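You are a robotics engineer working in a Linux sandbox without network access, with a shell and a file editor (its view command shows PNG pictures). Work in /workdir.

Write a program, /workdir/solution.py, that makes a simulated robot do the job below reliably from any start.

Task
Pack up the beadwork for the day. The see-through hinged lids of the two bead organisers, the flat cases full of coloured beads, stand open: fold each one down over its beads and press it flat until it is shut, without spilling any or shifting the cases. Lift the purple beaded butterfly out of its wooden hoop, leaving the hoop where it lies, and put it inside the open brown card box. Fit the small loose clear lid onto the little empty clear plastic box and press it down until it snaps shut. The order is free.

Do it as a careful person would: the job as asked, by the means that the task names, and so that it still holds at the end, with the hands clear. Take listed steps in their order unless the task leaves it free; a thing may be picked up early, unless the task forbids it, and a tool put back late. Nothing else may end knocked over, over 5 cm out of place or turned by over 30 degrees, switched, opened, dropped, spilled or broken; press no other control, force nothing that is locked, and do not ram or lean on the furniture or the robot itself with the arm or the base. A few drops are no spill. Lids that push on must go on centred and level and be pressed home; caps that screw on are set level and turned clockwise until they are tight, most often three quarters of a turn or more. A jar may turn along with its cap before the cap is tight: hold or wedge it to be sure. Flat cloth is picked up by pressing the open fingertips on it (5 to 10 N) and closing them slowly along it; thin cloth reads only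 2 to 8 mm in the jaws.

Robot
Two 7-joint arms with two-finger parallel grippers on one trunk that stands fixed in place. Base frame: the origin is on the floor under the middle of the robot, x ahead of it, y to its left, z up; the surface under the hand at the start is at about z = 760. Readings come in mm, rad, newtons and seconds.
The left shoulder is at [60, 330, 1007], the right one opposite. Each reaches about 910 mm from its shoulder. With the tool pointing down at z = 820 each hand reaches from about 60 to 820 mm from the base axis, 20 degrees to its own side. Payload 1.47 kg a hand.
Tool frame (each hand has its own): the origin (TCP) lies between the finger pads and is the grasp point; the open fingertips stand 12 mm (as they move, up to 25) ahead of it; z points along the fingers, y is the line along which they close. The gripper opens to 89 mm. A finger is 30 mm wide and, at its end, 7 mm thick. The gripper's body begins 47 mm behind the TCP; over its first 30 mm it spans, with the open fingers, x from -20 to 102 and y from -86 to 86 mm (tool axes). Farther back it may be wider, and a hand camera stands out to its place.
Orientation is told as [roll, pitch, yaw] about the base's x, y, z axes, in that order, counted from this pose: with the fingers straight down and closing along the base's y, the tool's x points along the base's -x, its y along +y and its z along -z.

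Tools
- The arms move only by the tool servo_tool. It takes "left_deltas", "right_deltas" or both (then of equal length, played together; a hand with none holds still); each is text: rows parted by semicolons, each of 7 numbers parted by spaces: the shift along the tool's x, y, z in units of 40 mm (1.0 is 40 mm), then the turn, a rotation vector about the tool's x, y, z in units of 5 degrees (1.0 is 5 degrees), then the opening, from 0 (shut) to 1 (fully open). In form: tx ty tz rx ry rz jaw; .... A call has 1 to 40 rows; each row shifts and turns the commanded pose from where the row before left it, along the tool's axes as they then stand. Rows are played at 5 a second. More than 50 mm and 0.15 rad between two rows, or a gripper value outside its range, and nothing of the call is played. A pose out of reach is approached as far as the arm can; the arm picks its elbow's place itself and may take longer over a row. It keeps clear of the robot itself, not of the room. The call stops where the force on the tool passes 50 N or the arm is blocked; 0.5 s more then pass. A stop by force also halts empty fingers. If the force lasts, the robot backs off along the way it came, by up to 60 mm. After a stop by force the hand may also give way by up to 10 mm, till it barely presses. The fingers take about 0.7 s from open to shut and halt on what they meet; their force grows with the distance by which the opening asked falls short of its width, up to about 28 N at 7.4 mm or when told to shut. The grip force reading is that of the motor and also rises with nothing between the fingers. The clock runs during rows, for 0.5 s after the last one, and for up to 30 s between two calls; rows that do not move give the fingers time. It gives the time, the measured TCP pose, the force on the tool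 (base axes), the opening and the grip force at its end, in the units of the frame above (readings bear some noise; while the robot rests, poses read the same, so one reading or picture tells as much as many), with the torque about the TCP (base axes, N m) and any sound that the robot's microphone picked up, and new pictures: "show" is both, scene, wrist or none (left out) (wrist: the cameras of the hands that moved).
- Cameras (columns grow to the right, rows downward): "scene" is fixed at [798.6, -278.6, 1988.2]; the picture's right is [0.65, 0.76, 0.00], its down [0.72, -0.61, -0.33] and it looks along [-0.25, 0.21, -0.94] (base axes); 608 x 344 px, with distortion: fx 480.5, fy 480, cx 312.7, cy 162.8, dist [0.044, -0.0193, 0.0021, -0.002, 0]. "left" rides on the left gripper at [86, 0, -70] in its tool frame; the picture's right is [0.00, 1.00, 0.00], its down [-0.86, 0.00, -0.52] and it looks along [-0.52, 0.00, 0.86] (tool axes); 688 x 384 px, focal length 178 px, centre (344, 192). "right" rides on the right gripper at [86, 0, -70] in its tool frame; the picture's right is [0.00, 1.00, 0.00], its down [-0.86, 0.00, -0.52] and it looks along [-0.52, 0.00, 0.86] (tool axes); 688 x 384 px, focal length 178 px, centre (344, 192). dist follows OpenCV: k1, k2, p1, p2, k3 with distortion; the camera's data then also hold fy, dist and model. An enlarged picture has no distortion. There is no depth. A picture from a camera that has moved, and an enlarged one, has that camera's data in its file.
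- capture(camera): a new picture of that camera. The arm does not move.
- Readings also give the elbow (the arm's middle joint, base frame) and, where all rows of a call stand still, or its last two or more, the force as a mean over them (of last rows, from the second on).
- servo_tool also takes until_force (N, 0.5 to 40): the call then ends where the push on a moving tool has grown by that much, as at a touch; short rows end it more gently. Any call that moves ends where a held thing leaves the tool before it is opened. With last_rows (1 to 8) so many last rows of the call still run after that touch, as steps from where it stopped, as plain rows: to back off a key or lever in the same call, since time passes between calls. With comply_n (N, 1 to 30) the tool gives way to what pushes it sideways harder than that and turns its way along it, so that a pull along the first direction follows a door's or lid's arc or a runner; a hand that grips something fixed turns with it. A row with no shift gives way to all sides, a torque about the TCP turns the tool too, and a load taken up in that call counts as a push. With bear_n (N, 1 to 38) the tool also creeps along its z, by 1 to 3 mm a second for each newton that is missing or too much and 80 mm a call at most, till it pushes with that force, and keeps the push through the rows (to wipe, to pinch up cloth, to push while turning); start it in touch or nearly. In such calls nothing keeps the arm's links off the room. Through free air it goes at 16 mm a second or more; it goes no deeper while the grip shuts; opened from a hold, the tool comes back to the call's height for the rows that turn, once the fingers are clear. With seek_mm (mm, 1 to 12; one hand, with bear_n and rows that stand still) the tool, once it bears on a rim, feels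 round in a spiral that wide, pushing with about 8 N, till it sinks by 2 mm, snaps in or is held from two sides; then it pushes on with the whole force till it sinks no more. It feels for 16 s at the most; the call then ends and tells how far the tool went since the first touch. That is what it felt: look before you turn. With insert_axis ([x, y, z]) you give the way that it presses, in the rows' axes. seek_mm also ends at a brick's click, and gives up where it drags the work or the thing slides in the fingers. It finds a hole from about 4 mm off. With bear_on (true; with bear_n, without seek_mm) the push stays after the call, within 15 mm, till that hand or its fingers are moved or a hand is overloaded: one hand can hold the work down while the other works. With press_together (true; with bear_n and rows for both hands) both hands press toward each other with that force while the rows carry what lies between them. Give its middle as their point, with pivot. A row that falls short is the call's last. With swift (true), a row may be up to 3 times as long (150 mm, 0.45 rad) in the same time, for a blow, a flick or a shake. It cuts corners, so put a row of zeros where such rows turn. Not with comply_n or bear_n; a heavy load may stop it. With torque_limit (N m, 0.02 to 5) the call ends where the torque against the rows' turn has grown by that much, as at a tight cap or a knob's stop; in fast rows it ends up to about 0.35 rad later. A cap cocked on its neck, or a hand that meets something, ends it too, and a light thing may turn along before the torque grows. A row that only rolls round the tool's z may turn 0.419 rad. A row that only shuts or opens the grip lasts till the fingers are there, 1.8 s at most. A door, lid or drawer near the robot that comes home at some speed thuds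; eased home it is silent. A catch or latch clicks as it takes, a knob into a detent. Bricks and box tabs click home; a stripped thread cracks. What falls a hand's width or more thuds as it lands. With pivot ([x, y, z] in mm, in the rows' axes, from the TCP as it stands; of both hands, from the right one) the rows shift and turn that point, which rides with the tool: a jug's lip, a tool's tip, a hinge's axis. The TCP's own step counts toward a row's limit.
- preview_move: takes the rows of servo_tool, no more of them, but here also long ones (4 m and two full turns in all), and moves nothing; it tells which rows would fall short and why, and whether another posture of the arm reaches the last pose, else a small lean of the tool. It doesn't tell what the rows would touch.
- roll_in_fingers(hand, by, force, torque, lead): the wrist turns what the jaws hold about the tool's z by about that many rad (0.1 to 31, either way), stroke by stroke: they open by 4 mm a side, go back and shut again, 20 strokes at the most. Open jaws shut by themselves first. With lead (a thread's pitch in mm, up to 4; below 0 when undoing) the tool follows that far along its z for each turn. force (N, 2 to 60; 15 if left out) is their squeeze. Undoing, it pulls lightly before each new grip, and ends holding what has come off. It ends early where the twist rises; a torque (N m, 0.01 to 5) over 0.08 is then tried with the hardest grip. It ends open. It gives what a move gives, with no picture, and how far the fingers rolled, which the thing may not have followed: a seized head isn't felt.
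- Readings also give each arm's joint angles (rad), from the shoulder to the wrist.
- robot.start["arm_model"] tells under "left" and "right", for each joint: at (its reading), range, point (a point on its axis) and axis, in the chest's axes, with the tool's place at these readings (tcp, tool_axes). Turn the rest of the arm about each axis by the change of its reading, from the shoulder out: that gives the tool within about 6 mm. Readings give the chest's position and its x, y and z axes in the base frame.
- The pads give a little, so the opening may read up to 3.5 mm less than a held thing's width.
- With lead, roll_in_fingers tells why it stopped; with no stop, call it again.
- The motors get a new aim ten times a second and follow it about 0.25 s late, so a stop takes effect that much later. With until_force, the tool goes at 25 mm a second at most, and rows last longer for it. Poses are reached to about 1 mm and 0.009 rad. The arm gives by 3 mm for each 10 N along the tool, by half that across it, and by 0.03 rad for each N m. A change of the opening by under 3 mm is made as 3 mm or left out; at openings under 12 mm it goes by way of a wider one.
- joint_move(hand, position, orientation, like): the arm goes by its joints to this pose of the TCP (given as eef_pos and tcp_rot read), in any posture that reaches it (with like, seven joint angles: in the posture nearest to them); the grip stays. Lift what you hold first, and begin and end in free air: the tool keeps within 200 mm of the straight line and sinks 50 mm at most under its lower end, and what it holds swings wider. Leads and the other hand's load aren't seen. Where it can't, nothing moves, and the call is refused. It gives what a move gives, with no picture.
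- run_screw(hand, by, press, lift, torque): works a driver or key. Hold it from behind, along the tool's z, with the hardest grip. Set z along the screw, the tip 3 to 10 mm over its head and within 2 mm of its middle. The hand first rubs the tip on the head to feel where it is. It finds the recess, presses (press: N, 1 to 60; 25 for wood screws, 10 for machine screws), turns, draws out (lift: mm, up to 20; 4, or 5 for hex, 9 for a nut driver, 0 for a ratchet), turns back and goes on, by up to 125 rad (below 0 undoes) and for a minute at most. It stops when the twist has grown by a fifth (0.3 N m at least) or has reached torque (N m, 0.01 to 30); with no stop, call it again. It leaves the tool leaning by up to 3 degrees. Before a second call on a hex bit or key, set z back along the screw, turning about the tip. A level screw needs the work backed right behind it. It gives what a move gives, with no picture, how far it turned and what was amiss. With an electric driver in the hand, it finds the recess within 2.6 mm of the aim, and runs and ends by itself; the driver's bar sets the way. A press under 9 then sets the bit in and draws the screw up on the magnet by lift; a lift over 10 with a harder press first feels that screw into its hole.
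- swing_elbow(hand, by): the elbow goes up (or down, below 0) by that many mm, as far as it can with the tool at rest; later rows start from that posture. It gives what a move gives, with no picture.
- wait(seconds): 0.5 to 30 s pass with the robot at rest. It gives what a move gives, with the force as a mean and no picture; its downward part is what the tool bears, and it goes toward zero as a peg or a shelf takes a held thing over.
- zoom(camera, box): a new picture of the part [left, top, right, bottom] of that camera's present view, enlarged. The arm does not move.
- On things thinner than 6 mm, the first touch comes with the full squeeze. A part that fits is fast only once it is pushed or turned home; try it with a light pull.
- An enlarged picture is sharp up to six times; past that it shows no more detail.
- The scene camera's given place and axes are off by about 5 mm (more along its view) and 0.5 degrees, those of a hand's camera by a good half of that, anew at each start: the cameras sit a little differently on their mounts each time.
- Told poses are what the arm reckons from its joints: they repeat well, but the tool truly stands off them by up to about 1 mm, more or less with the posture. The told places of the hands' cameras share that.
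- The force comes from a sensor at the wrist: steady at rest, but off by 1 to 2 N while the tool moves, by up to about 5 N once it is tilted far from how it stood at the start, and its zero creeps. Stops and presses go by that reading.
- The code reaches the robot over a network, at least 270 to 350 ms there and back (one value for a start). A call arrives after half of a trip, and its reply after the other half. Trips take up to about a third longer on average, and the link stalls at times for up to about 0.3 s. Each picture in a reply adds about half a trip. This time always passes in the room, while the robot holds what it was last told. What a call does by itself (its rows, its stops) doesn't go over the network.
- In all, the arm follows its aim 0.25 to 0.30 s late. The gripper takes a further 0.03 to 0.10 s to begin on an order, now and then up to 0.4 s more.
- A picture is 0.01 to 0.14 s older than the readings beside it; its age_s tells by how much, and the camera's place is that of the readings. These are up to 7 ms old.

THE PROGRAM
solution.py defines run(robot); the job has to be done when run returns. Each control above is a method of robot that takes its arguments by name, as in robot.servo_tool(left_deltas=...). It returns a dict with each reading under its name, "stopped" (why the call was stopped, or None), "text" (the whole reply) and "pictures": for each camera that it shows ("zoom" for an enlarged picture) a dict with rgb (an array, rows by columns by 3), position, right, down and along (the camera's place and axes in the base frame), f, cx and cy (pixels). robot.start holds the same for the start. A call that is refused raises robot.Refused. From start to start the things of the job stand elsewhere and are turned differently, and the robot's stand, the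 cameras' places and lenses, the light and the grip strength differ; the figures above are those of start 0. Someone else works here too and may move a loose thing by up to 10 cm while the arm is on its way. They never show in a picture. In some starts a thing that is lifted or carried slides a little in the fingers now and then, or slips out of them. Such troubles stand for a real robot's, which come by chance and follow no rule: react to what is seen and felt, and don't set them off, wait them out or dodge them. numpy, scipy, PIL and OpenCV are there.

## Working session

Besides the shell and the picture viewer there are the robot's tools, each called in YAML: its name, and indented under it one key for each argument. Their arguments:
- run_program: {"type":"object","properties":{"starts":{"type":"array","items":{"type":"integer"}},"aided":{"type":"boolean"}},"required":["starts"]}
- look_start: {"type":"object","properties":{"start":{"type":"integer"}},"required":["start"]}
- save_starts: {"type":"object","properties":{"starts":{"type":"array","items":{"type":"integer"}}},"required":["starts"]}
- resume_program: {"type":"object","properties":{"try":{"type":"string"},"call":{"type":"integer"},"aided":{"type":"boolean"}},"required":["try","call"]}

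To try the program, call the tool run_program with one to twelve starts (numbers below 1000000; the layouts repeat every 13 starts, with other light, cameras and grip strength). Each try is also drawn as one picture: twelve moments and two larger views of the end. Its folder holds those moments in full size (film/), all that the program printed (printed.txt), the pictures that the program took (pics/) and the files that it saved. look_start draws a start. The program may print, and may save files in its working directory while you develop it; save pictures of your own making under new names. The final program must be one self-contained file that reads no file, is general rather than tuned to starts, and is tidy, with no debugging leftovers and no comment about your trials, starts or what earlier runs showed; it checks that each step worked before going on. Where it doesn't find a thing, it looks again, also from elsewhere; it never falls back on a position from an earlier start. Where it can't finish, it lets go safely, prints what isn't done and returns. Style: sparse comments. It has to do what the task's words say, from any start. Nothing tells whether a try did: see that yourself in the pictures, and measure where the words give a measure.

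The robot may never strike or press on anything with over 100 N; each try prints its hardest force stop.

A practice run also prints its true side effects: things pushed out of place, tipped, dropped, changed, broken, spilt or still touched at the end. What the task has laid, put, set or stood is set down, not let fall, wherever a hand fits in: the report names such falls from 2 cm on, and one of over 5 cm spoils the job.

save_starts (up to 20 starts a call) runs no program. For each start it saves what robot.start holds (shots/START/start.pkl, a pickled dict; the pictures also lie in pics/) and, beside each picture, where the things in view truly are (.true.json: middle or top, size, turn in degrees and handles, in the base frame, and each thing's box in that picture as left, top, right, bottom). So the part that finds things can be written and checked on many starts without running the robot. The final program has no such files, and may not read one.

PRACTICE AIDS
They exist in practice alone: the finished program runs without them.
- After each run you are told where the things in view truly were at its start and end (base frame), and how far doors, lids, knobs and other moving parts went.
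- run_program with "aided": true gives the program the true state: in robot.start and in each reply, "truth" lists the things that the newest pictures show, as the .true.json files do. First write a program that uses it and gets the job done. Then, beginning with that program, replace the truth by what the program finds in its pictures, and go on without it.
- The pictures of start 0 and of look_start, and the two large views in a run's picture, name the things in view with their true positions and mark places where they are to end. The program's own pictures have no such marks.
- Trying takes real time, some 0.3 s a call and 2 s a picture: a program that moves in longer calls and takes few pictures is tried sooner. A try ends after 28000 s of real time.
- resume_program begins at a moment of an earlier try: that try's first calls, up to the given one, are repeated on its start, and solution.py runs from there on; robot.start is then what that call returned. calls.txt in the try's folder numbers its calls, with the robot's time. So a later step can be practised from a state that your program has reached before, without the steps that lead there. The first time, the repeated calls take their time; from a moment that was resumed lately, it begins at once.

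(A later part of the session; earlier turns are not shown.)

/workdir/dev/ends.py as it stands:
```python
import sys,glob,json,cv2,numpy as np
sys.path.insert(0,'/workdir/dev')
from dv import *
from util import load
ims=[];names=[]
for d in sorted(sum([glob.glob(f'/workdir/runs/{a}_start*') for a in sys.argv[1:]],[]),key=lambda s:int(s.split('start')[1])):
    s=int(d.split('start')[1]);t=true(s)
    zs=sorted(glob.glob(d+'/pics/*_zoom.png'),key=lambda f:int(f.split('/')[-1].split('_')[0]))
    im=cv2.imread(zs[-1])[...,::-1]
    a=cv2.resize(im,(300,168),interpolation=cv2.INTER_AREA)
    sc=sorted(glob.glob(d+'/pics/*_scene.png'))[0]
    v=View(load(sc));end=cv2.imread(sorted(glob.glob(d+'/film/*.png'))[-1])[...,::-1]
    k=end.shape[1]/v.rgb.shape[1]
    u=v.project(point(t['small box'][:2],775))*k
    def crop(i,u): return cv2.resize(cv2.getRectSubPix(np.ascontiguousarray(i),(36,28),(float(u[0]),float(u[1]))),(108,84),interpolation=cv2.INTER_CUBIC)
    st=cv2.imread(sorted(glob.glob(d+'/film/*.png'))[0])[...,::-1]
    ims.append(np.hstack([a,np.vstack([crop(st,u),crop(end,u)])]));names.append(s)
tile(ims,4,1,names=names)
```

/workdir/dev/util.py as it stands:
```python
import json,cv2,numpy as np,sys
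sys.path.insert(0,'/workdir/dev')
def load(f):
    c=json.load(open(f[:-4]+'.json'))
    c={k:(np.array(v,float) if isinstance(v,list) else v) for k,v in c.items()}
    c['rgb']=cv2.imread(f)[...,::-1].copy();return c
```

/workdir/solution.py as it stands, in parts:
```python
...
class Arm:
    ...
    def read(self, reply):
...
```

run_program:
  starts: [7101,7102,7103,7104,7105,7106,7107,7108,7109,7110,7111,7112]

```text
start 7101: the program ran to its end; ended at 381 s after 197 calls; force stops 0; side effects: none; picture: runs/058_start7101/film.png
truly, at the start (base frame, mm): cut bead organiser lid middle [709.0, -163.0, 831.0], turned to 91.0 degrees (shut 0.0, open 180.0); seed bead organiser lid middle [676.0, 139.0, 846.0], turned to 91.0 degrees (shut 0.0, open 180.0); beaded felt butterfly middle [828.0, -35.0, 777.0], turned -90.0 degrees; brown gift box top [408.0, 25.0, 761.0], turned 169.0 degrees; small findings box middle [288.0, -244.0, 769.0], turned 39.0 degrees; brown gift box middle [408.0, 25.0, 777.0], turned 169.0 degrees; small findings box lid middle [480.0, -210.0, 763.0], turned -90.0 degrees
truly, at the end (base frame, mm): cut bead organiser lid middle [747.0, -123.0, 786.0], turned to -0.0 degrees (shut 0.0, open 180.0); seed bead organiser lid middle [729.0, 90.0, 786.0], turned to -0.0 degrees (shut 0.0, open 180.0); beaded felt butterfly middle [414.0, 8.0, 764.0], turned -61.0 degrees; brown gift box top [408.0, 25.0, 761.0], turned 169.0 degrees; small findings box middle [288.0, -243.0, 769.0], turned 39.0 degrees; spray bottle trigger middle [398.0, -797.0, 935.0], turned to -0.0 degrees (shut 0.0, open 20.0); order card middle [295.0, -675.0, 760.0], turned -93.0 degrees; lilac floss skein middle [356.0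, 724.0, 768.0], turned -101.0 degrees; rubber stamp middle [305.0, -790.0, 799.0], turned -10.0 degrees; brown gift box lid middle [420.0, -680.0, 767.0], turned -90.0 degrees; spray bottle middle [435.0, -797.0, 870.0], turned 0.0 degrees
truly, parts that move: cut bead organiser lid turns from 0 (shut) to 180 (open) degrees: 91 at the start, -0 to 91 on the way, -0 at the end; seed bead organiser lid turns from 0 (shut) to 180 (open) degrees: 91 at the start, -0 to 91 on the way, -0 at the end; spray bottle trigger turns from 0 (shut) to 20 (open) degrees: -0 at the start, -0 to -0 on the way, -0 at the end; iron heat dial turns from 0 (shut) to 270 (open) degrees: 0 at the start, 0 to 0 on the way, 0 at the end; embroidery hoop thumbscrew turns from 0 (shut) to 1440 (open) degrees: -0 at the start, -0 to -0 on the way, 0 at the end; light box power button slides from 0 (shut) to 2 (open) mm: -0 at the start, -0 to -0 on the way, -0 at the end
Trying to put the butterfly in the card box: the fingers missed the butterfly.
All done.

start 7102: the program ran to its end; ended at 331 s after 163 calls; force stops 0; side effects: none; picture: runs/058_start7102/film.png
truly, at the start (base frame, mm): cut bead organiser lid middle [659.0, -113.0, 831.0], turned to 91.0 degrees (shut 0.0, open 180.0); seed bead organiser lid middle [626.0, 189.0, 846.0], turned to 91.0 degrees (shut 0.0, open 180.0); beaded felt butterfly middle [778.0, 15.0, 777.0], turned -90.0 degrees; brown gift box top [272.0, 135.0, 761.0], turned 109.0 degrees; small findings box middle [329.0, -144.0, 769.0], turned -176.0 degrees; brown gift box middle [272.0, 135.0, 777.0], turned 109.0 degrees; small findings box lid middle [430.0, -160.0, 763.0], turned -90.0 degrees; tailor's chalk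 middle [562.0, -294.0, 763.0], turned -55.0 degrees; seed bead organiser middle [679.0, 140.0, 775.0], turned 47.0 degrees; black felt sheet middle [674.0, 52.0, 764.0], turned -90.0 degrees
truly, at the end (base frame, mm): cut bead organiser lid middle [697.0, -73.0, 786.0], turned to -0.0 degrees (shut 0.0, open 180.0); seed bead organiser lid middle [679.0, 140.0, 786.0], turned to -0.0 degrees (shut 0.0, open 180.0); beaded felt butterfly middle [280.0, 134.0, 764.0], turned -166.0 degrees; brown gift box top [273.0, 135.0, 761.0], turned 109.0 degrees; small findings box middle [329.0, -146.0, 769.0], turned -176.0 degrees; spray bottle middle [385.0, -747.0, 870.0], turned 0.0 degrees; order card middle [245.0, -625.0, 760.0], turned -93.0 degrees; brown gift box lid middle [370.0, -630.0, 767.0], turned -90.0 degrees; rubber stamp middle [255.0, -740.0, 799.0], turned -10.0 degrees; lilac floss skein middle [306.0, 774.0, 768.0], turned -101.0 degrees; coral floss skein middle [495.0, 512.0, 767.0], turned -92.0 degrees; ink pad middle [249.0, -832.0, 766.0], turned -90.0 degrees; ink pad lid middle [323.0, -832.0, 762.0], turned to 180.0 degrees (shut 0.0, open 180.0); teal floss skein middle [519.0, 510.0, 767.0], turned -89.0 degrees
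truly, parts that move: cut bead organiser lid turns from 0 (shut) to 180 (open) degrees: 91 at the start, -0 to 91 on the way, -0 at the end; seed bead organiser lid turns from 0 (shut) to 180 (open) degrees: 91 at the start, -0 to 91 on the way, -0 at the end; ink pad lid turns from 0 (shut) to 180 (open) degrees: 180 at the start, 180 to 180 on the way, 180 at the end; iron heat dial turns from 0 (shut) to 270 (open) degrees: 0 at the start, 0 to 0 on the way, 0 at the end; embroidery hoop thumbscrew turns from 0 (shut) to 1440 (open) degrees: -0 at the start, -0 to -0 on the way, 0 at the end
All done.

start 7103: the program ran to its end; ended at 343 s after 169 calls; force stops 0; side effects: none; picture: runs/058_start7103/film.png
truly, at the start (base frame, mm): cut bead organiser lid middle [659.0, -113.0, 831.0], turned to 91.0 degrees (shut 0.0, open 180.0); seed bead organiser lid middle [626.0, 189.0, 846.0], turned to 91.0 degrees (shut 0.0, open 180.0); beaded felt butterfly middle [778.0, 15.0, 777.0], turned -90.0 degrees; brown gift box top [288.0, -65.0, 761.0], turned 67.0 degrees; small findings box middle [378.0, 173.0, 769.0], turned 138.0 degrees; small findings box lid middle [430.0, -160.0, 763.0], turned -90.0 degrees; brown gift box middle [288.0, -65.0, 777.0], turned 67.0 degrees; seed bead organiser middle [679.0, 140.0, 775.0], turned 47.0 degrees; black felt sheet middle [674.0, 52.0, 764.0], turned -90.0 degrees; tailor's chalk middle [562.0, -293.0, 763.0], turned -55.0 degrees; coral floss skein middle [495.0, 512.0, 767.0], turned -92.0 degrees; grid mat middle [708.0, 50.0, 761.0], turned -90.0 degrees; teal floss skein middle [519.0, 510.0, 767.0], turned -89.0 degrees; yellow floss skein middle [543.0, 508.0, 767.0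], turned -90.0 degrees; floss tray middle [545.0, 510.0, 771.0], turned -90.0 degrees
truly, at the end (base frame, mm): cut bead organiser lid middle [697.0, -73.0, 786.0], turned to -0.0 degrees (shut 0.0, open 180.0); seed bead organiser lid middle [679.0, 140.0, 786.0], turned to -0.0 degrees (shut 0.0, open 180.0); beaded felt butterfly middle [276.0, -63.0, 764.0], turned -161.0 degrees; brown gift box top [288.0, -65.0, 761.0], turned 67.0 degrees; small findings box middle [381.0, 174.0, 769.0], turned 139.0 degrees; spray bottle trigger middle [348.0, -747.0, 935.0], turned to -0.0 degrees (shut 0.0, open 20.0); spray bottle middle [385.0, -747.0, 870.0], turned 0.0 degrees; order card middle [245.0, -625.0, 760.0], turned -93.0 degrees; brown gift box lid middle [370.0, -630.0, 767.0], turned -90.0 degrees; rubber stamp middle [255.0, -740.0, 799.0], turned -10.0 degrees; lilac floss skein middle [306.0, 774.0, 768.0], turned -101.0 degrees; coral floss skein middle [495.0, 512.0, 767.0], turned -92.0 degrees; ink pad middle [249.0, -832.0, 766.0], turned -90.0 degrees; teal floss skein middle [519.0, 510.0, 767.0], turned -89.0 degrees; ink pad lid middle [323.0, -832.0, 762.0], turned to 180.0 degrees (shut 0.0, open 180.0)
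truly, parts that move: cut bead organiser lid turns from 0 (shut) to 180 (open) degrees: 91 at the start, -0 to 91 on the way, -0 at the end; seed bead organiser lid turns from 0 (shut) to 180 (open) degrees: 91 at the start, -0 to 91 on the way, -0 at the end; spray bottle trigger turns from 0 (shut) to 20 (open) degrees: -0 at the start, -0 to -0 on the way, -0 at the end; ink pad lid turns from 0 (shut) to 180 (open) degrees: 180 at the start, 180 to 180 on the way, 180 at the end; iron heat dial turns from 0 (shut) to 270 (open) degrees: 0 at the start, 0 to 0 on the way, 0 at the end; bead spinner power button slides from 0 (shut) to 2 (open) mm: -0 at the start, -0 to -0 on the way, -0 at the end; embroidery hoop thumbscrew turns from 0 (shut) to 1440 (open) degrees: -0 at the start, -0 to -0 on the way, 0 at the end
All done.

start 7104: the program ran to its end; ended at 384 s after 199 calls; force stops 0; side effects: none; picture: runs/058_start7104/film.png
truly, at the start (base frame, mm): cut bead organiser lid middle [659.0, -113.0, 831.0], turned to 91.0 degrees (shut 0.0, open 180.0); seed bead organiser lid middle [626.0, 189.0, 846.0], turned to 91.0 degrees (shut 0.0, open 180.0); beaded felt butterfly middle [778.0, 15.0, 777.0], turned -90.0 degrees; brown gift box top [344.0, 301.0, 761.0], turned 30.0 degrees; small findings box middle [343.0, 26.0, 769.0], turned 66.0 degrees; spray bottle trigger middle [348.0, -747.0, 935.0], turned to -0.0 degrees (shut 0.0, open 20.0); spray bottle middle [385.0, -747.0, 870.0], turned 0.0 degrees; iron heat dial middle [665.0, -670.0, 844.0], turned to 0.0 degrees (shut 0.0, open 270.0); brown gift box lid middle [370.0, -630.0, 767.0], turned -90.0 degrees; brown gift box middle [344.0, 301.0, 777.0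], turned 30.0 degrees; iron middle [650.0, -670.0, 841.0], turned 0.0 degrees; rubber stamp middle [255.0, -740.0, 799.0], turned -10.0 degrees; hand vacuum middle [614.0, -832.0, 836.0], turned 0.0 degrees; silicone iron rest middle [650.0, -670.0, 762.0], turned -90.0 degrees; ink pad lid middle [323.0, -832.0, 762.0], turned to 180.0 degrees (shut 0.0, open 180.0); order card middle [245.0, -625.0, 760.0], turned -93.0 degrees
truly, at the end (base frame, mm): cut bead organiser lid middle [697.0, -73.0, 786.0], turned to -0.0 degrees (shut 0.0, open 180.0); seed bead organiser lid middle [679.0, 140.0, 786.0], turned to -0.0 degrees (shut 0.0, open 180.0); beaded felt butterfly middle [337.0, 305.0, 764.0], turned 160.0 degrees; brown gift box top [345.0, 300.0, 761.0], turned 30.0 degrees; small findings box middle [343.0, 24.0, 769.0], turned 63.0 degrees; spray bottle middle [385.0, -747.0, 870.0], turned 0.0 degrees; order card middle [245.0, -625.0, 760.0], turned -93.0 degrees; brown gift box lid middle [370.0, -630.0, 767.0], turned -90.0 degrees; rubber stamp middle [255.0, -740.0, 799.0], turned -10.0 degrees; lilac floss skein middle [306.0, 774.0, 768.0], turned -101.0 degrees; coral floss skein middle [495.0, 512.0, 767.0], turned -92.0 degrees; ink pad middle [249.0, -832.0, 766.0], turned -90.0 degrees; teal floss skein middle [519.0, 510.0, 767.0], turned -89.0 degrees; ink pad lid middle [323.0, -832.0, 762.0], turned to 180.0 degrees (shut 0.0, open 180.0)
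truly, parts that move: cut bead organiser lid turns from 0 (shut) to 180 (open) degrees: 91 at the start, -0 to 91 on the way, -0 at the end; seed bead organiser lid turns from 0 (shut) to 180 (open) degrees: 91 at the start, -0 to 91 on the way, -0 at the end; spray bottle trigger turns from 0 (shut) to 20 (open) degrees: -0 at the start, -0 to -0 on the way, -0 at the end; iron heat dial turns from 0 (shut) to 270 (open) degrees: 0 at the start, 0 to 0 on the way, 0 at the end; ink pad lid turns from 0 (shut) to 180 (open) degrees: 180 at the start, 180 to 180 on the way, 180 at the end; bead spinner power button slides from 0 (shut) to 2 (open) mm: -0 at the start, -0 to -0 on the way, -0 at the end; spinner turntable turns from 0 (shut) to 360 (open) degrees: 0 at the start, 0 to 0 on the way, 0 at the end; embroidery hoop thumbscrew turns from 0 (shut) to 1440 (open) degrees: -0 at the start, -0 to -0 on the way, 0 at the end
All done.

start 7105: the program ran to its end; ended at 334 s after 167 calls; force stops 0; side effects: none; picture: runs/058_start7105/film.png
truly, at the start (base frame, mm): cut bead organiser lid middle [659.0, -63.0, 831.0], turned to 91.0 degrees (shut 0.0, open 180.0); seed bead organiser lid middle [626.0, 239.0, 846.0], turned to 91.0 degrees (shut 0.0, open 180.0); beaded felt butterfly middle [778.0, 65.0, 777.0], turned -90.0 degrees; brown gift box top [315.0, 328.0, 761.0], turned -166.0 degrees; small findings box middle [345.0, -226.0, 769.0], turned -172.0 degrees; spray bottle trigger middle [348.0, -697.0, 935.0], turned to -0.0 degrees (shut 0.0, open 20.0); spray bottle middle [385.0, -697.0, 870.0], turned 0.0 degrees; hand vacuum power button middle [694.0, -782.0, 912.0], slid to -0.0 (shut 0.0, open 2.0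); iron heat dial middle [665.0, -620.0, 844.0], turned to 0.0 degrees (shut 0.0, open 270.0); brown gift box lid middle [370.0, -580.0, 767.0], turned -90.0 degrees; hand vacuum middle [614.0, -782.0, 836.0], turned 0.0 degrees; iron middle [650.0, -620.0, 841.0], turned 0.0 degrees; rubber stamp middle [255.0, -690.0, 799.0], turned -10.0 degrees; silicone iron rest middle [650.0, -620.0, 762.0], turned -90.0 degrees; ink pad lid middle [323.0, -782.0, 762.0], turned to 180.0 degrees (shut 0.0, open 180.0); brown gift box middle [315.0, 328.0, 777.0], turned -166.0 degrees
truly, at the end (base frame, mm): cut bead organiser lid middle [697.0, -23.0, 786.0], turned to -0.0 degrees (shut 0.0, open 180.0); seed bead organiser lid middle [679.0, 190.0, 786.0], turned to -0.0 degrees (shut 0.0, open 180.0); beaded felt butterfly middle [312.0, 332.0, 764.0], turned 148.0 degrees; brown gift box top [317.0, 325.0, 761.0], turned -166.0 degrees; small findings box middle [344.0, -229.0, 769.0], turned -172.0 degrees; spray bottle trigger middle [348.0, -697.0, 935.0], turned to -0.0 degrees (shut 0.0, open 20.0); spray bottle middle [385.0, -697.0, 870.0], turned 0.0 degrees; rubber stamp middle [255.0, -690.0, 799.0], turned -10.0 degrees; order card middle [245.0, -575.0, 760.0], turned -93.0 degrees; brown gift box lid middle [370.0, -580.0, 767.0], turned -90.0 degrees; ink pad middle [249.0, -782.0, 766.0], turned -90.0 degrees; ink pad lid middle [323.0, -782.0, 762.0], turned to 180.0 degrees (shut 0.0, open 180.0); coral floss skein middle [495.0, 562.0, 767.0], turned -92.0 degrees; lilac floss skein middle [306.0, 824.0, 768.0], turned -101.0 degrees; brown gift box middle [317.0, 325.0, 777.0], turned -166.0 degrees; teal floss skein middle [519.0, 560.0, 767.0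], turned -89.0 degrees
truly, parts that move: cut bead organiser lid turns from 0 (shut) to 180 (open) degrees: 91 at the start, -0 to 91 on the way, -0 at the end; seed bead organiser lid turns from 0 (shut) to 180 (open) degrees: 91 at the start, -0 to 91 on the way, -0 at the end; spray bottle trigger turns from 0 (shut) to 20 (open) degrees: -0 at the start, -0 to -0 on the way, -0 at the end; hand vacuum power button slides from 0 (shut) to 2 (open) mm: -0 at the start, -0 to -0 on the way, -0 at the end; iron heat dial turns from 0 (shut) to 270 (open) degrees: 0 at the start, 0 to 0 on the way, 0 at the end; ink pad lid turns from 0 (shut) to 180 (open) degrees: 180 at the start, 180 to 180 on the way, 180 at the end; embroidery hoop thumbscrew turns from 0 (shut) to 1440 (open) degrees: -0 at the start, -0 to -0 on the way, 0 at the end; light box power button slides from 0 (shut) to 2 (open) mm: -0 at the start, -0 to -0 on the way, -0 at the end
All done.

start 7106: the program ran to its end; ended at 343 s after 167 calls; force stops 0; side effects: none; picture: runs/058_start7106/film.png
truly, at the start (base frame, mm): cut bead organiser lid middle [659.0, -63.0, 831.0], turned to 91.0 degrees (shut 0.0, open 180.0); seed bead organiser lid middle [626.0, 239.0, 846.0], turned to 91.0 degrees (shut 0.0, open 180.0); beaded felt butterfly middle [778.0, 65.0, 777.0], turned -90.0 degrees; brown gift box top [363.0, 282.0, 761.0], turned -126.0 degrees; small findings box middle [246.0, -23.0, 769.0], turned 45.0 degrees; brown gift box middle [363.0, 282.0, 777.0], turned -126.0 degrees; small findings box lid middle [430.0, -110.0, 763.0], turned -90.0 degrees; tailor's chalk middle [562.0, -244.0, 763.0], turned -55.0 degrees; cut bead organiser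 middle [698.0, -22.0, 775.0], turned 137.0 degrees; seed bead organiser middle [679.0, 190.0, 775.0], turned 47.0 degrees; black felt sheet middle [674.0, 102.0, 764.0], turned -90.0 degrees
truly, at the end (base frame, mm): cut bead organiser lid middle [697.0, -23.0, 786.0], turned to -0.0 degrees (shut 0.0, open 180.0); seed bead organiser lid middle [679.0, 190.0, 786.0], turned to -0.0 degrees (shut 0.0, open 180.0); beaded felt butterfly middle [367.0, 280.0, 764.0], turned 9.0 degrees; brown gift box top [360.0, 283.0, 761.0], turned -126.0 degrees; small findings box middle [247.0, -26.0, 769.0], turned 45.0 degrees; spray bottle trigger middle [348.0, -697.0, 935.0], turned to -0.0 degrees (shut 0.0, open 20.0); spray bottle middle [385.0, -697.0, 870.0], turned 0.0 degrees; rubber stamp middle [255.0, -690.0, 799.0], turned -10.0 degrees; order card middle [245.0, -575.0, 760.0], turned -93.0 degrees; brown gift box lid middle [370.0, -580.0, 767.0], turned -90.0 degrees; ink pad middle [249.0, -782.0, 766.0], turned -90.0 degrees; ink pad lid middle [323.0, -782.0, 762.0], turned to 180.0 degrees (shut 0.0, open 180.0); coral floss skein middle [495.0, 562.0, 767.0], turned -92.0 degrees; lilac floss skein middle [306.0, 824.0, 768.0], turned -101.0 degrees; teal floss skein middle [519.0, 560.0, 767.0], turned -89.0 degrees
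truly, parts that move: cut bead organiser lid turns from 0 (shut) to 180 (open) degrees: 91 at the start, -0 to 91 on the way, -0 at the end; seed bead organiser lid turns from 0 (shut) to 180 (open) degrees: 91 at the start, -0 to 91 on the way, -0 at the end; ink pad lid turns from 0 (shut) to 180 (open) degrees: 180 at the start, 180 to 180 on the way, 180 at the end; iron heat dial turns from 0 (shut) to 270 (open) degrees: 0 at the start, 0 to 0 on the way, 0 at the end; hand vacuum power button slides from 0 (shut) to 2 (open) mm: -0 at the start, -0 to -0 on the way, -0 at the end; bead spinner power button slides from 0 (shut) to 2 (open) mm: -0 at the start, -0 to -0 on the way, -0 at the end; embroidery hoop thumbscrew turns from 0 (shut) to 1440 (open) degrees: -0 at the start, -0 to -0 on the way, 0 at the end; light box power button slides from 0 (shut) to 2 (open) mm: -0 at the start, -0 to -0 on the way, -0 at the end
All done.

start 7107: the program ran to its end; ended at 346 s after 168 calls; force stops 0; side effects: none; picture: runs/058_start7107/film.png
truly, at the start (base frame, mm): cut bead organiser lid middle [659.0, -113.0, 831.0], turned to 91.0 degrees (shut 0.0, open 180.0); seed bead organiser lid middle [626.0, 189.0, 846.0], turned to 91.0 degrees (shut 0.0, open 180.0); beaded felt butterfly middle [778.0, 15.0, 777.0], turned -90.0 degrees; brown gift box top [306.0, 295.0, 761.0], turned 177.0 degrees; small findings box middle [234.0, -58.0, 769.0], turned 59.0 degrees; small findings box lid middle [430.0, -160.0, 763.0], turned -90.0 degrees; brown gift box middle [306.0, 295.0, 777.0], turned 177.0 degrees; tailor's chalk middle [562.0, -293.0, 763.0], turned -55.0 degrees
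truly, at the end (base frame, mm): cut bead organiser lid middle [697.0, -73.0, 786.0], turned to -0.0 degrees (shut 0.0, open 180.0); seed bead organiser lid middle [679.0, 140.0, 786.0], turned to -0.0 degrees (shut 0.0, open 180.0); beaded felt butterfly middle [304.0, 303.0, 764.0], turned 131.0 degrees; brown gift box top [306.0, 295.0, 761.0], turned 177.0 degrees; small findings box middle [234.0, -60.0, 769.0], turned 58.0 degrees; spray bottle trigger middle [348.0, -747.0, 935.0], turned to -0.0 degrees (shut 0.0, open 20.0); spray bottle middle [385.0, -747.0, 870.0], turned 0.0 degrees; order card middle [245.0, -625.0, 760.0], turned -93.0 degrees; rubber stamp middle [255.0, -740.0, 799.0], turned -10.0 degrees; brown gift box lid middle [370.0, -630.0, 767.0], turned -90.0 degrees; lilac floss skein middle [306.0, 774.0, 768.0], turned -101.0 degrees; coral floss skein middle [495.0, 512.0, 767.0], turned -92.0 degrees; ink pad middle [249.0, -832.0, 766.0], turned -90.0 degrees; ink pad lid middle [323.0, -832.0, 762.0], turned to 180.0 degrees (shut 0.0, open 180.0); teal floss skein middle [519.0, 510.0, 767.0], turned -89.0 degrees
truly, parts that move: cut bead organiser lid turns from 0 (shut) to 180 (open) degrees: 91 at the start, -0 to 91 on the way, -0 at the end; seed bead organiser lid turns from 0 (shut) to 180 (open) degrees: 91 at the start, -0 to 91 on the way, -0 at the end; spray bottle trigger turns from 0 (shut) to 20 (open) degrees: -0 at the start, -0 to -0 on the way, -0 at the end; ink pad lid turns from 0 (shut) to 180 (open) degrees: 180 at the start, 180 to 180 on the way, 180 at the end; iron heat dial turns from 0 (shut) to 270 (open) degrees: 0 at the start, 0 to 0 on the way, 0 at the end; bead spinner power button slides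 from 0 (shut) to 2 (open) mm: -0 at the start, -0 to -0 on the way, -0 at the end; embroidery hoop thumbscrew turns from 0 (shut) to 1440 (open) degrees: -0 at the start, -0 to -0 on the way, 0 at the end
All done.

start 7108: the program ran to its end; ended at 404 s after 210 calls; force stops 0; side effects: none; picture: runs/058_start7108/film.png
truly, at the start (base frame, mm): cut bead organiser lid middle [659.0, -163.0, 831.0], turned to 91.0 degrees (shut 0.0, open 180.0); seed bead organiser lid middle [626.0, 139.0, 846.0], turned to 91.0 degrees (shut 0.0, open 180.0); beaded felt butterfly middle [778.0, -35.0, 777.0], turned -90.0 degrees; brown gift box top [322.0, 100.0, 761.0], turned -176.0 degrees; small findings box middle [212.0, -161.0, 769.0], turned 104.0 degrees; brown gift box middle [322.0, 100.0, 777.0], turned -176.0 degrees; small findings box lid middle [430.0, -210.0, 763.0], turned -90.0 degrees; seed bead organiser middle [679.0, 90.0, 775.0], turned 47.0 degrees; tailor's chalk middle [562.0, -344.0, 763.0], turned -55.0 degrees; black felt sheet middle [674.0, 2.0, 764.0], turned -90.0 degrees; grid mat middle [708.0, 0.0, 761.0], turned -90.0 degrees; cut bead organiser middle [698.0, -122.0, 775.0], turned 137.0 degrees; coral floss skein middle [495.0, 462.0, 767.0], turned -92.0 degrees; teal floss skein middle [519.0, 460.0, 767.0], turned -89.0 degrees; yellow floss skein middle [543.0, 458.0, 767.0], turned -90.0 degrees; floss tray middle [545.0, 460.0, 771.0], turned -90.0 degrees
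truly, at the end (base frame, mm): cut bead organiser lid middle [698.0, -123.0, 786.0], turned to -0.0 degrees (shut 0.0, open 180.0); seed bead organiser lid middle [679.0, 90.0, 786.0], turned to -0.0 degrees (shut 0.0, open 180.0); beaded felt butterfly middle [325.0, 104.0, 764.0], turned -91.0 degrees; brown gift box top [323.0, 100.0, 761.0], turned -176.0 degrees; small findings box middle [209.0, -161.0, 769.0], turned 104.0 degrees; spray bottle trigger middle [348.0, -797.0, 935.0], turned to -0.0 degrees (shut 0.0, open 20.0); order card middle [245.0, -675.0, 760.0], turned -93.0 degrees; brown gift box lid middle [370.0, -680.0, 767.0], turned -90.0 degrees; spray bottle middle [385.0, -797.0, 870.0], turned 0.0 degrees; lilac floss skein middle [306.0, 724.0, 768.0], turned -101.0 degrees; rubber stamp middle [255.0, -790.0, 799.0], turned -10.0 degrees; coral floss skein middle [495.0, 462.0, 767.0], turned -92.0 degrees
truly, parts that move: cut bead organiser lid turns from 0 (shut) to 180 (open) degrees: 91 at the start, -0 to 91 on the way, -0 at the end; seed bead organiser lid turns from 0 (shut) to 180 (open) degrees: 91 at the start, -0 to 91 on the way, -0 at the end; spray bottle trigger turns from 0 (shut) to 20 (open) degrees: -0 at the start, -0 to -0 on the way, -0 at the end; iron heat dial turns from 0 (shut) to 270 (open) degrees: 0 at the start, 0 to 0 on the way, 0 at the end; bead spinner power button slides from 0 (shut) to 2 (open) mm: -0 at the start, -0 to -0 on the way, -0 at the end; embroidery hoop thumbscrew turns from 0 (shut) to 1440 (open) degrees: -0 at the start, -0 to -0 on the way, 0 at the end; light box power button slides from 0 (shut) to 2 (open) mm: -0 at the start, -0 to -0 on the way, -0 at the end; kitchen scale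 tare button slides from 0 (shut) to 2 (open) mm: -0 at the start, -0 to -0 on the way, -0 at the end
Trying to put the butterfly in the card box: the butterfly slipped out.
All done.

start 7109: the program ran to its end; ended at 353 s after 178 calls; force stops 0; side effects: none; picture: runs/058_start7109/film.png
truly, at the start (base frame, mm): cut bead organiser lid middle [709.0, -163.0, 831.0], turned to 91.0 degrees (shut 0.0, open 180.0); seed bead organiser lid middle [676.0, 139.0, 846.0], turned to 91.0 degrees (shut 0.0, open 180.0); beaded felt butterfly middle [828.0, -35.0, 777.0], turned -90.0 degrees; brown gift box top [309.0, 129.0, 761.0], turned -158.0 degrees; small findings box middle [447.0, -126.0, 769.0], turned 90.0 degrees; brown gift box middle [309.0, 129.0, 777.0], turned -158.0 degrees; small findings box lid middle [480.0, -210.0, 763.0], turned -90.0 degrees
truly, at the end (base frame, mm): cut bead organiser lid middle [747.0, -123.0, 786.0], turned to -0.0 degrees (shut 0.0, open 180.0); seed bead organiser lid middle [729.0, 90.0, 786.0], turned to -0.0 degrees (shut 0.0, open 180.0); beaded felt butterfly middle [315.0, 122.0, 764.0], turned -26.0 degrees; brown gift box top [310.0, 128.0, 761.0], turned -158.0 degrees; small findings box middle [449.0, -129.0, 769.0], turned 90.0 degrees; spray bottle trigger middle [398.0, -797.0, 935.0], turned to -0.0 degrees (shut 0.0, open 20.0); order card middle [295.0, -675.0, 760.0], turned -93.0 degrees; lilac floss skein middle [356.0, 724.0, 768.0], turned -101.0 degrees; rubber stamp middle [305.0, -790.0, 799.0], turned -10.0 degrees; brown gift box lid middle [420.0, -680.0, 767.0], turned -90.0 degrees; spray bottle middle [435.0, -797.0, 870.0], turned 0.0 degrees
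truly, parts that move: cut bead organiser lid turns from 0 (shut) to 180 (open) degrees: 91 at the start, -0 to 91 on the way, -0 at the end; seed bead organiser lid turns from 0 (shut) to 180 (open) degrees: 91 at the start, -0 to 91 on the way, -0 at the end; spray bottle trigger turns from 0 (shut) to 20 (open) degrees: -0 at the start, -0 to -0 on the way, -0 at the end; iron heat dial turns from 0 (shut) to 270 (open) degrees: 0 at the start, 0 to 0 on the way, 0 at the end; embroidery hoop thumbscrew turns from 0 (shut) to 1440 (open) degrees: -0 at the start, -0 to -0 on the way, 0 at the end; light box power button slides from 0 (shut) to 2 (open) mm: -0 at the start, -0 to -0 on the way, -0 at the end
All done.

start 7110: the program ran to its end; ended at 333 s after 163 calls; force stops 0; side effects: none; picture: runs/058_start7110/film.png
truly, at the start (base frame, mm): cut bead organiser lid middle [659.0, -113.0, 831.0], turned to 91.0 degrees (shut 0.0, open 180.0); seed bead organiser lid middle [626.0, 189.0, 846.0], turned to 91.0 degrees (shut 0.0, open 180.0); beaded felt butterfly middle [778.0, 15.0, 777.0], turned -90.0 degrees; brown gift box top [285.0, 175.0, 761.0], turned -151.0 degrees; small findings box middle [377.0, -219.0, 769.0], turned 34.0 degrees; brown gift box middle [285.0, 175.0, 777.0], turned -151.0 degrees; small findings box lid middle [430.0, -160.0, 763.0], turned -90.0 degrees; seed bead organiser middle [679.0, 140.0, 775.0], turned 47.0 degrees; tailor's chalk middle [562.0, -294.0, 763.0], turned -55.0 degrees; black felt sheet middle [674.0, 52.0, 764.0], turned -90.0 degrees; coral floss skein middle [495.0, 512.0, 767.0], turned -92.0 degrees; teal floss skein middle [519.0, 510.0, 767.0], turned -89.0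 degrees; yellow floss skein middle [543.0, 508.0, 767.0], turned -90.0 degrees; floss tray middle [545.0, 510.0, 771.0], turned -90.0 degrees; grid mat middle [708.0, 50.0, 761.0], turned -90.0 degrees
truly, at the end (base frame, mm): cut bead organiser lid middle [697.0, -73.0, 786.0], turned to -0.0 degrees (shut 0.0, open 180.0); seed bead organiser lid middle [679.0, 140.0, 786.0], turned to -0.0 degrees (shut 0.0, open 180.0); beaded felt butterfly middle [288.0, 170.0, 764.0], turned -17.0 degrees; brown gift box top [284.0, 176.0, 761.0], turned -151.0 degrees; small findings box middle [377.0, -222.0, 769.0], turned 34.0 degrees; spray bottle middle [385.0, -747.0, 870.0], turned 0.0 degrees; order card middle [245.0, -625.0, 760.0], turned -93.0 degrees; brown gift box lid middle [370.0, -630.0, 767.0], turned -90.0 degrees; rubber stamp middle [255.0, -740.0, 799.0], turned -10.0 degrees; lilac floss skein middle [306.0, 774.0, 768.0], turned -101.0 degrees; coral floss skein middle [495.0, 512.0, 767.0], turned -92.0 degrees; ink pad middle [249.0, -832.0, 766.0], turned -90.0 degrees; ink pad lid middle [323.0, -832.0, 762.0], turned to 180.0 degrees (shut 0.0, open 180.0); teal floss skein middle [519.0, 510.0, 767.0], turned -89.0 degrees
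truly, parts that move: cut bead organiser lid turns from 0 (shut) to 180 (open) degrees: 91 at the start, -0 to 91 on the way, -0 at the end; seed bead organiser lid turns from 0 (shut) to 180 (open) degrees: 91 at the start, -0 to 91 on the way, -0 at the end; ink pad lid turns from 0 (shut) to 180 (open) degrees: 180 at the start, 180 to 180 on the way, 180 at the end; iron heat dial turns from 0 (shut) to 270 (open) degrees: 0 at the start, 0 to 0 on the way, 0 at the end; embroidery hoop thumbscrew turns from 0 (shut) to 1440 (open) degrees: -0 at the start, -0 to -0 on the way, 0 at the end; light box power button slides from 0 (shut) to 2 (open) mm: -0 at the start, -0 to -0 on the way, -0 at the end
All done.

start 7111: the program ran to its end; ended at 344 s after 164 calls; force stops 0; side effects: none; picture: runs/058_start7111/film.png
truly, at the start (base frame, mm): cut bead organiser lid middle [709.0, -113.0, 831.0], turned to 91.0 degrees (shut 0.0, open 180.0); seed bead organiser lid middle [676.0, 189.0, 846.0], turned to 91.0 degrees (shut 0.0, open 180.0); beaded felt butterfly middle [828.0, 15.0, 777.0], turned -90.0 degrees; brown gift box top [312.0, 259.0, 761.0], turned 70.0 degrees; small findings box middle [306.0, 87.0, 769.0], turned 149.0 degrees; small findings box lid middle [480.0, -160.0, 763.0], turned -90.0 degrees; brown gift box middle [312.0, 259.0, 777.0], turned 70.0 degrees
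truly, at the end (base frame, mm): cut bead organiser lid middle [747.0, -73.0, 786.0], turned to -0.0 degrees (shut 0.0, open 180.0); seed bead organiser lid middle [729.0, 140.0, 786.0], turned to -0.0 degrees (shut 0.0, open 180.0); beaded felt butterfly middle [318.0, 257.0, 764.0], turned 27.0 degrees; brown gift box top [311.0, 259.0, 761.0], turned 70.0 degrees; small findings box middle [308.0, 88.0, 769.0], turned 149.0 degrees; spray bottle trigger middle [398.0, -747.0, 935.0], turned to -0.0 degrees (shut 0.0, open 20.0); order card middle [295.0, -625.0, 760.0], turned -93.0 degrees; rubber stamp middle [305.0, -740.0, 799.0], turned -10.0 degrees; spray bottle middle [435.0, -747.0, 870.0], turned 0.0 degrees; brown gift box lid middle [420.0, -630.0, 767.0], turned -90.0 degrees; lilac floss skein middle [356.0, 774.0, 768.0], turned -101.0 degrees; ink pad middle [299.0, -832.0, 766.0], turned -90.0 degrees
truly, parts that move: cut bead organiser lid turns from 0 (shut) to 180 (open) degrees: 91 at the start, -0 to 91 on the way, -0 at the end; seed bead organiser lid turns from 0 (shut) to 180 (open) degrees: 91 at the start, -0 to 91 on the way, -0 at the end; spray bottle trigger turns from 0 (shut) to 20 (open) degrees: -0 at the start, -0 to -0 on the way, -0 at the end; iron heat dial turns from 0 (shut) to 270 (open) degrees: 0 at the start, 0 to 0 on the way, 0 at the end; embroidery hoop thumbscrew turns from 0 (shut) to 1440 (open) degrees: -0 at the start, -0 to -0 on the way, 0 at the end; light box power button slides from 0 (shut) to 2 (open) mm: -0 at the start, -0 to -0 on the way, -0 at the end
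All done.

start 7112: the program ran to its end; ended at 336 s after 168 calls; force stops 0; side effects: none; picture: runs/058_start7112/film.png
truly, at the start (base frame, mm): cut bead organiser lid middle [659.0, -113.0, 831.0], turned to 91.0 degrees (shut 0.0, open 180.0); seed bead organiser lid middle [626.0, 189.0, 846.0], turned to 91.0 degrees (shut 0.0, open 180.0); beaded felt butterfly middle [778.0, 15.0, 777.0], turned -90.0 degrees; brown gift box top [302.0, 291.0, 761.0], turned -11.0 degrees; small findings box middle [335.0, -69.0, 769.0], turned -35.0 degrees; small findings box lid middle [430.0, -160.0, 763.0], turned -90.0 degrees; brown gift box middle [302.0, 291.0, 777.0], turned -11.0 degrees; tailor's chalk middle [562.0, -294.0, 763.0], turned -55.0 degrees
truly, at the end (base frame, mm): cut bead organiser lid middle [697.0, -73.0, 786.0], turned to -0.0 degrees (shut 0.0, open 180.0); seed bead organiser lid middle [679.0, 140.0, 786.0], turned to -0.0 degrees (shut 0.0, open 180.0); beaded felt butterfly middle [302.0, 297.0, 764.0], turned 123.0 degrees; brown gift box top [303.0, 289.0, 761.0], turned -11.0 degrees; small findings box middle [333.0, -70.0, 769.0], turned -35.0 degrees; spray bottle middle [385.0, -747.0, 870.0], turned 0.0 degrees; order card middle [245.0, -625.0, 760.0], turned -93.0 degrees; brown gift box lid middle [370.0, -630.0, 767.0], turned -90.0 degrees; rubber stamp middle [255.0, -740.0, 799.0], turned -10.0 degrees; lilac floss skein middle [306.0, 774.0, 768.0], turned -101.0 degrees; coral floss skein middle [495.0, 512.0, 767.0], turned -92.0 degrees; ink pad middle [249.0, -832.0, 766.0], turned -90.0 degrees; ink pad lid middle [323.0, -832.0, 762.0], turned to 180.0 degrees (shut 0.0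, open 180.0); teal floss skein middle [519.0, 510.0, 767.0], turned -89.0 degrees
truly, parts that move: cut bead organiser lid turns from 0 (shut) to 180 (open) degrees: 91 at the start, -0 to 91 on the way, -0 at the end; seed bead organiser lid turns from 0 (shut) to 180 (open) degrees: 91 at the start, -0 to 91 on the way, -0 at the end; ink pad lid turns from 0 (shut) to 180 (open) degrees: 180 at the start, 180 to 180 on the way, 180 at the end; iron heat dial turns from 0 (shut) to 270 (open) degrees: 0 at the start, 0 to 0 on the way, 0 at the end; bead spinner power button slides from 0 (shut) to 2 (open) mm: -0 at the start, -0 to -0 on the way, -0 at the end; embroidery hoop thumbscrew turns from 0 (shut) to 1440 (open) degrees: -0 at the start, -0 to -0 on the way, 0 at the end
All done.
```

```bash
cd /workdir && cmp solution.py dev/final_v2.py && echo same && python3 -c "import ast;ast.parse(open('solution.py').read());print('parses')" && wc -l solution.py && grep -nE "open\(|truth|pickle|imwrite|\.save\(" solution.py; python3 dev/ends.py 058; ls -la dev/t.png
```

```text
same
parses
1128 solution.py
-rw-r--r-- 1 agent agent 1153685 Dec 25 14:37 dev/t.png
```

View /workdir/dev/t.png

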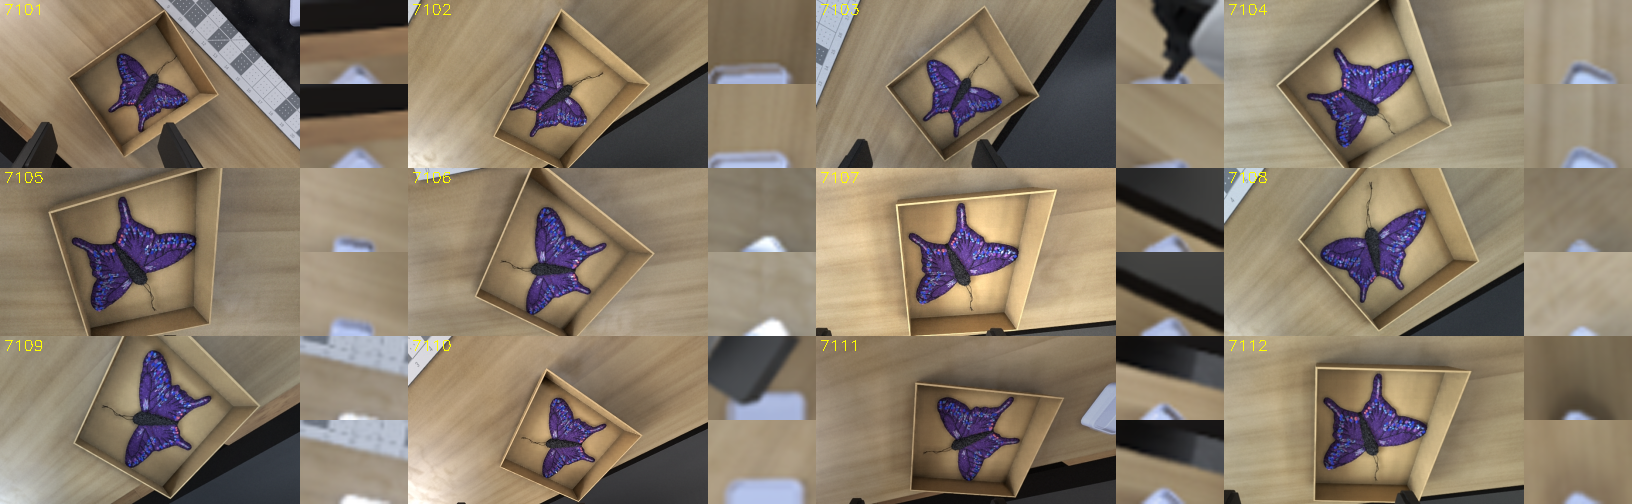

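```bash
cd /workdir && ls; d=$(ls -d */058* 2>/dev/null); echo "$d"; for t in $d; do echo "== $t"; ls $t | tr '\n' ' '; echo; cat $t/printed.txt 2>/dev/null | tail -8; done; cat dev/ends.py | head -40
```

```text
dev
pics
runs
shots
solution.py
start0
runs/058_start7101
runs/058_start7102
runs/058_start7103
runs/058_start7104
runs/058_start7105
runs/058_start7106
runs/058_start7107
runs/058_start7108
runs/058_start7109
runs/058_start7110
runs/058_start7111
runs/058_start7112
== runs/058_start7101
calls.txt film film.png pics printed.txt solution.py 
Trying to put the butterfly in the card box: the fingers missed the butterfly.
All done.
== runs/058_start7102
calls.txt film film.png pics printed.txt solution.py 
All done.
== runs/058_start7103
calls.txt film film.png pics printed.txt solution.py 
All done.
== runs/058_start7104
calls.txt film film.png pics printed.txt solution.py 
All done.
== runs/058_start7105
calls.txt film film.png pics printed.txt solution.py 
All done.
== runs/058_start7106
calls.txt film film.png pics printed.txt solution.py 
All done.
== runs/058_start7107
calls.txt film film.png pics printed.txt solution.py 
All done.
== runs/058_start7108
calls.txt film film.png pics printed.txt solution.py 
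Trying to put the butterfly in the card box: the butterfly slipped out.
All done.
== runs/058_start7109
calls.txt film film.png pics printed.txt solution.py 
All done.
== runs/058_start7110
calls.txt film film.png pics printed.txt solution.py 
All done.
== runs/058_start7111
calls.txt film film.png pics printed.txt solution.py 
All done.
== runs/058_start7112
calls.txt film film.png pics printed.txt solution.py 
All done.
import sys,glob,json,cv2,numpy as np
sys.path.insert(0,'/workdir/dev')
from dv import *
from util import load
ims=[];names=[]
for d in sorted(sum([glob.glob(f'/workdir/runs/{a}_start*') for a in sys.argv[1:]],[]),key=lambda s:int(s.split('start')[1])):
    s=int(d.split('start')[1]);t=true(s)
    zs=sorted(glob.glob(d+'/pics/*_zoom.png'),key=lambda f:int(f.split('/')[-1].split('_')[0]))
    im=cv2.imread(zs[-1])[...,::-1]
    a=cv2.resize(im,(300,168),interpolation=cv2.INTER_AREA)
    sc=sorted(glob.glob(d+'/pics/*_scene.png'))[0]
    v=View(load(sc));end=cv2.imread(sorted(glob.glob(d+'/film/*.png'))[-1])[...,::-1]
    k=end.shape[1]/v.rgb.shape[1]
    u=v.project(point(t['small box'][:2],775))*k
    def crop(i,u): return cv2.resize(cv2.getRectSubPix(np.ascontiguousarray(i),(36,28),(float(u[0]),float(u[1]))),(108,84),interpolation=cv2.INTER_CUBIC)
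    st=cv2.imread(sorted(glob.glob(d+'/film/*.png'))[0])[...,::-1]
    ims.append(np.hstack([a,np.vstack([crop(st,u),crop(end,u)])]));names.append(s)
tile(ims,4,1,names=names)
```

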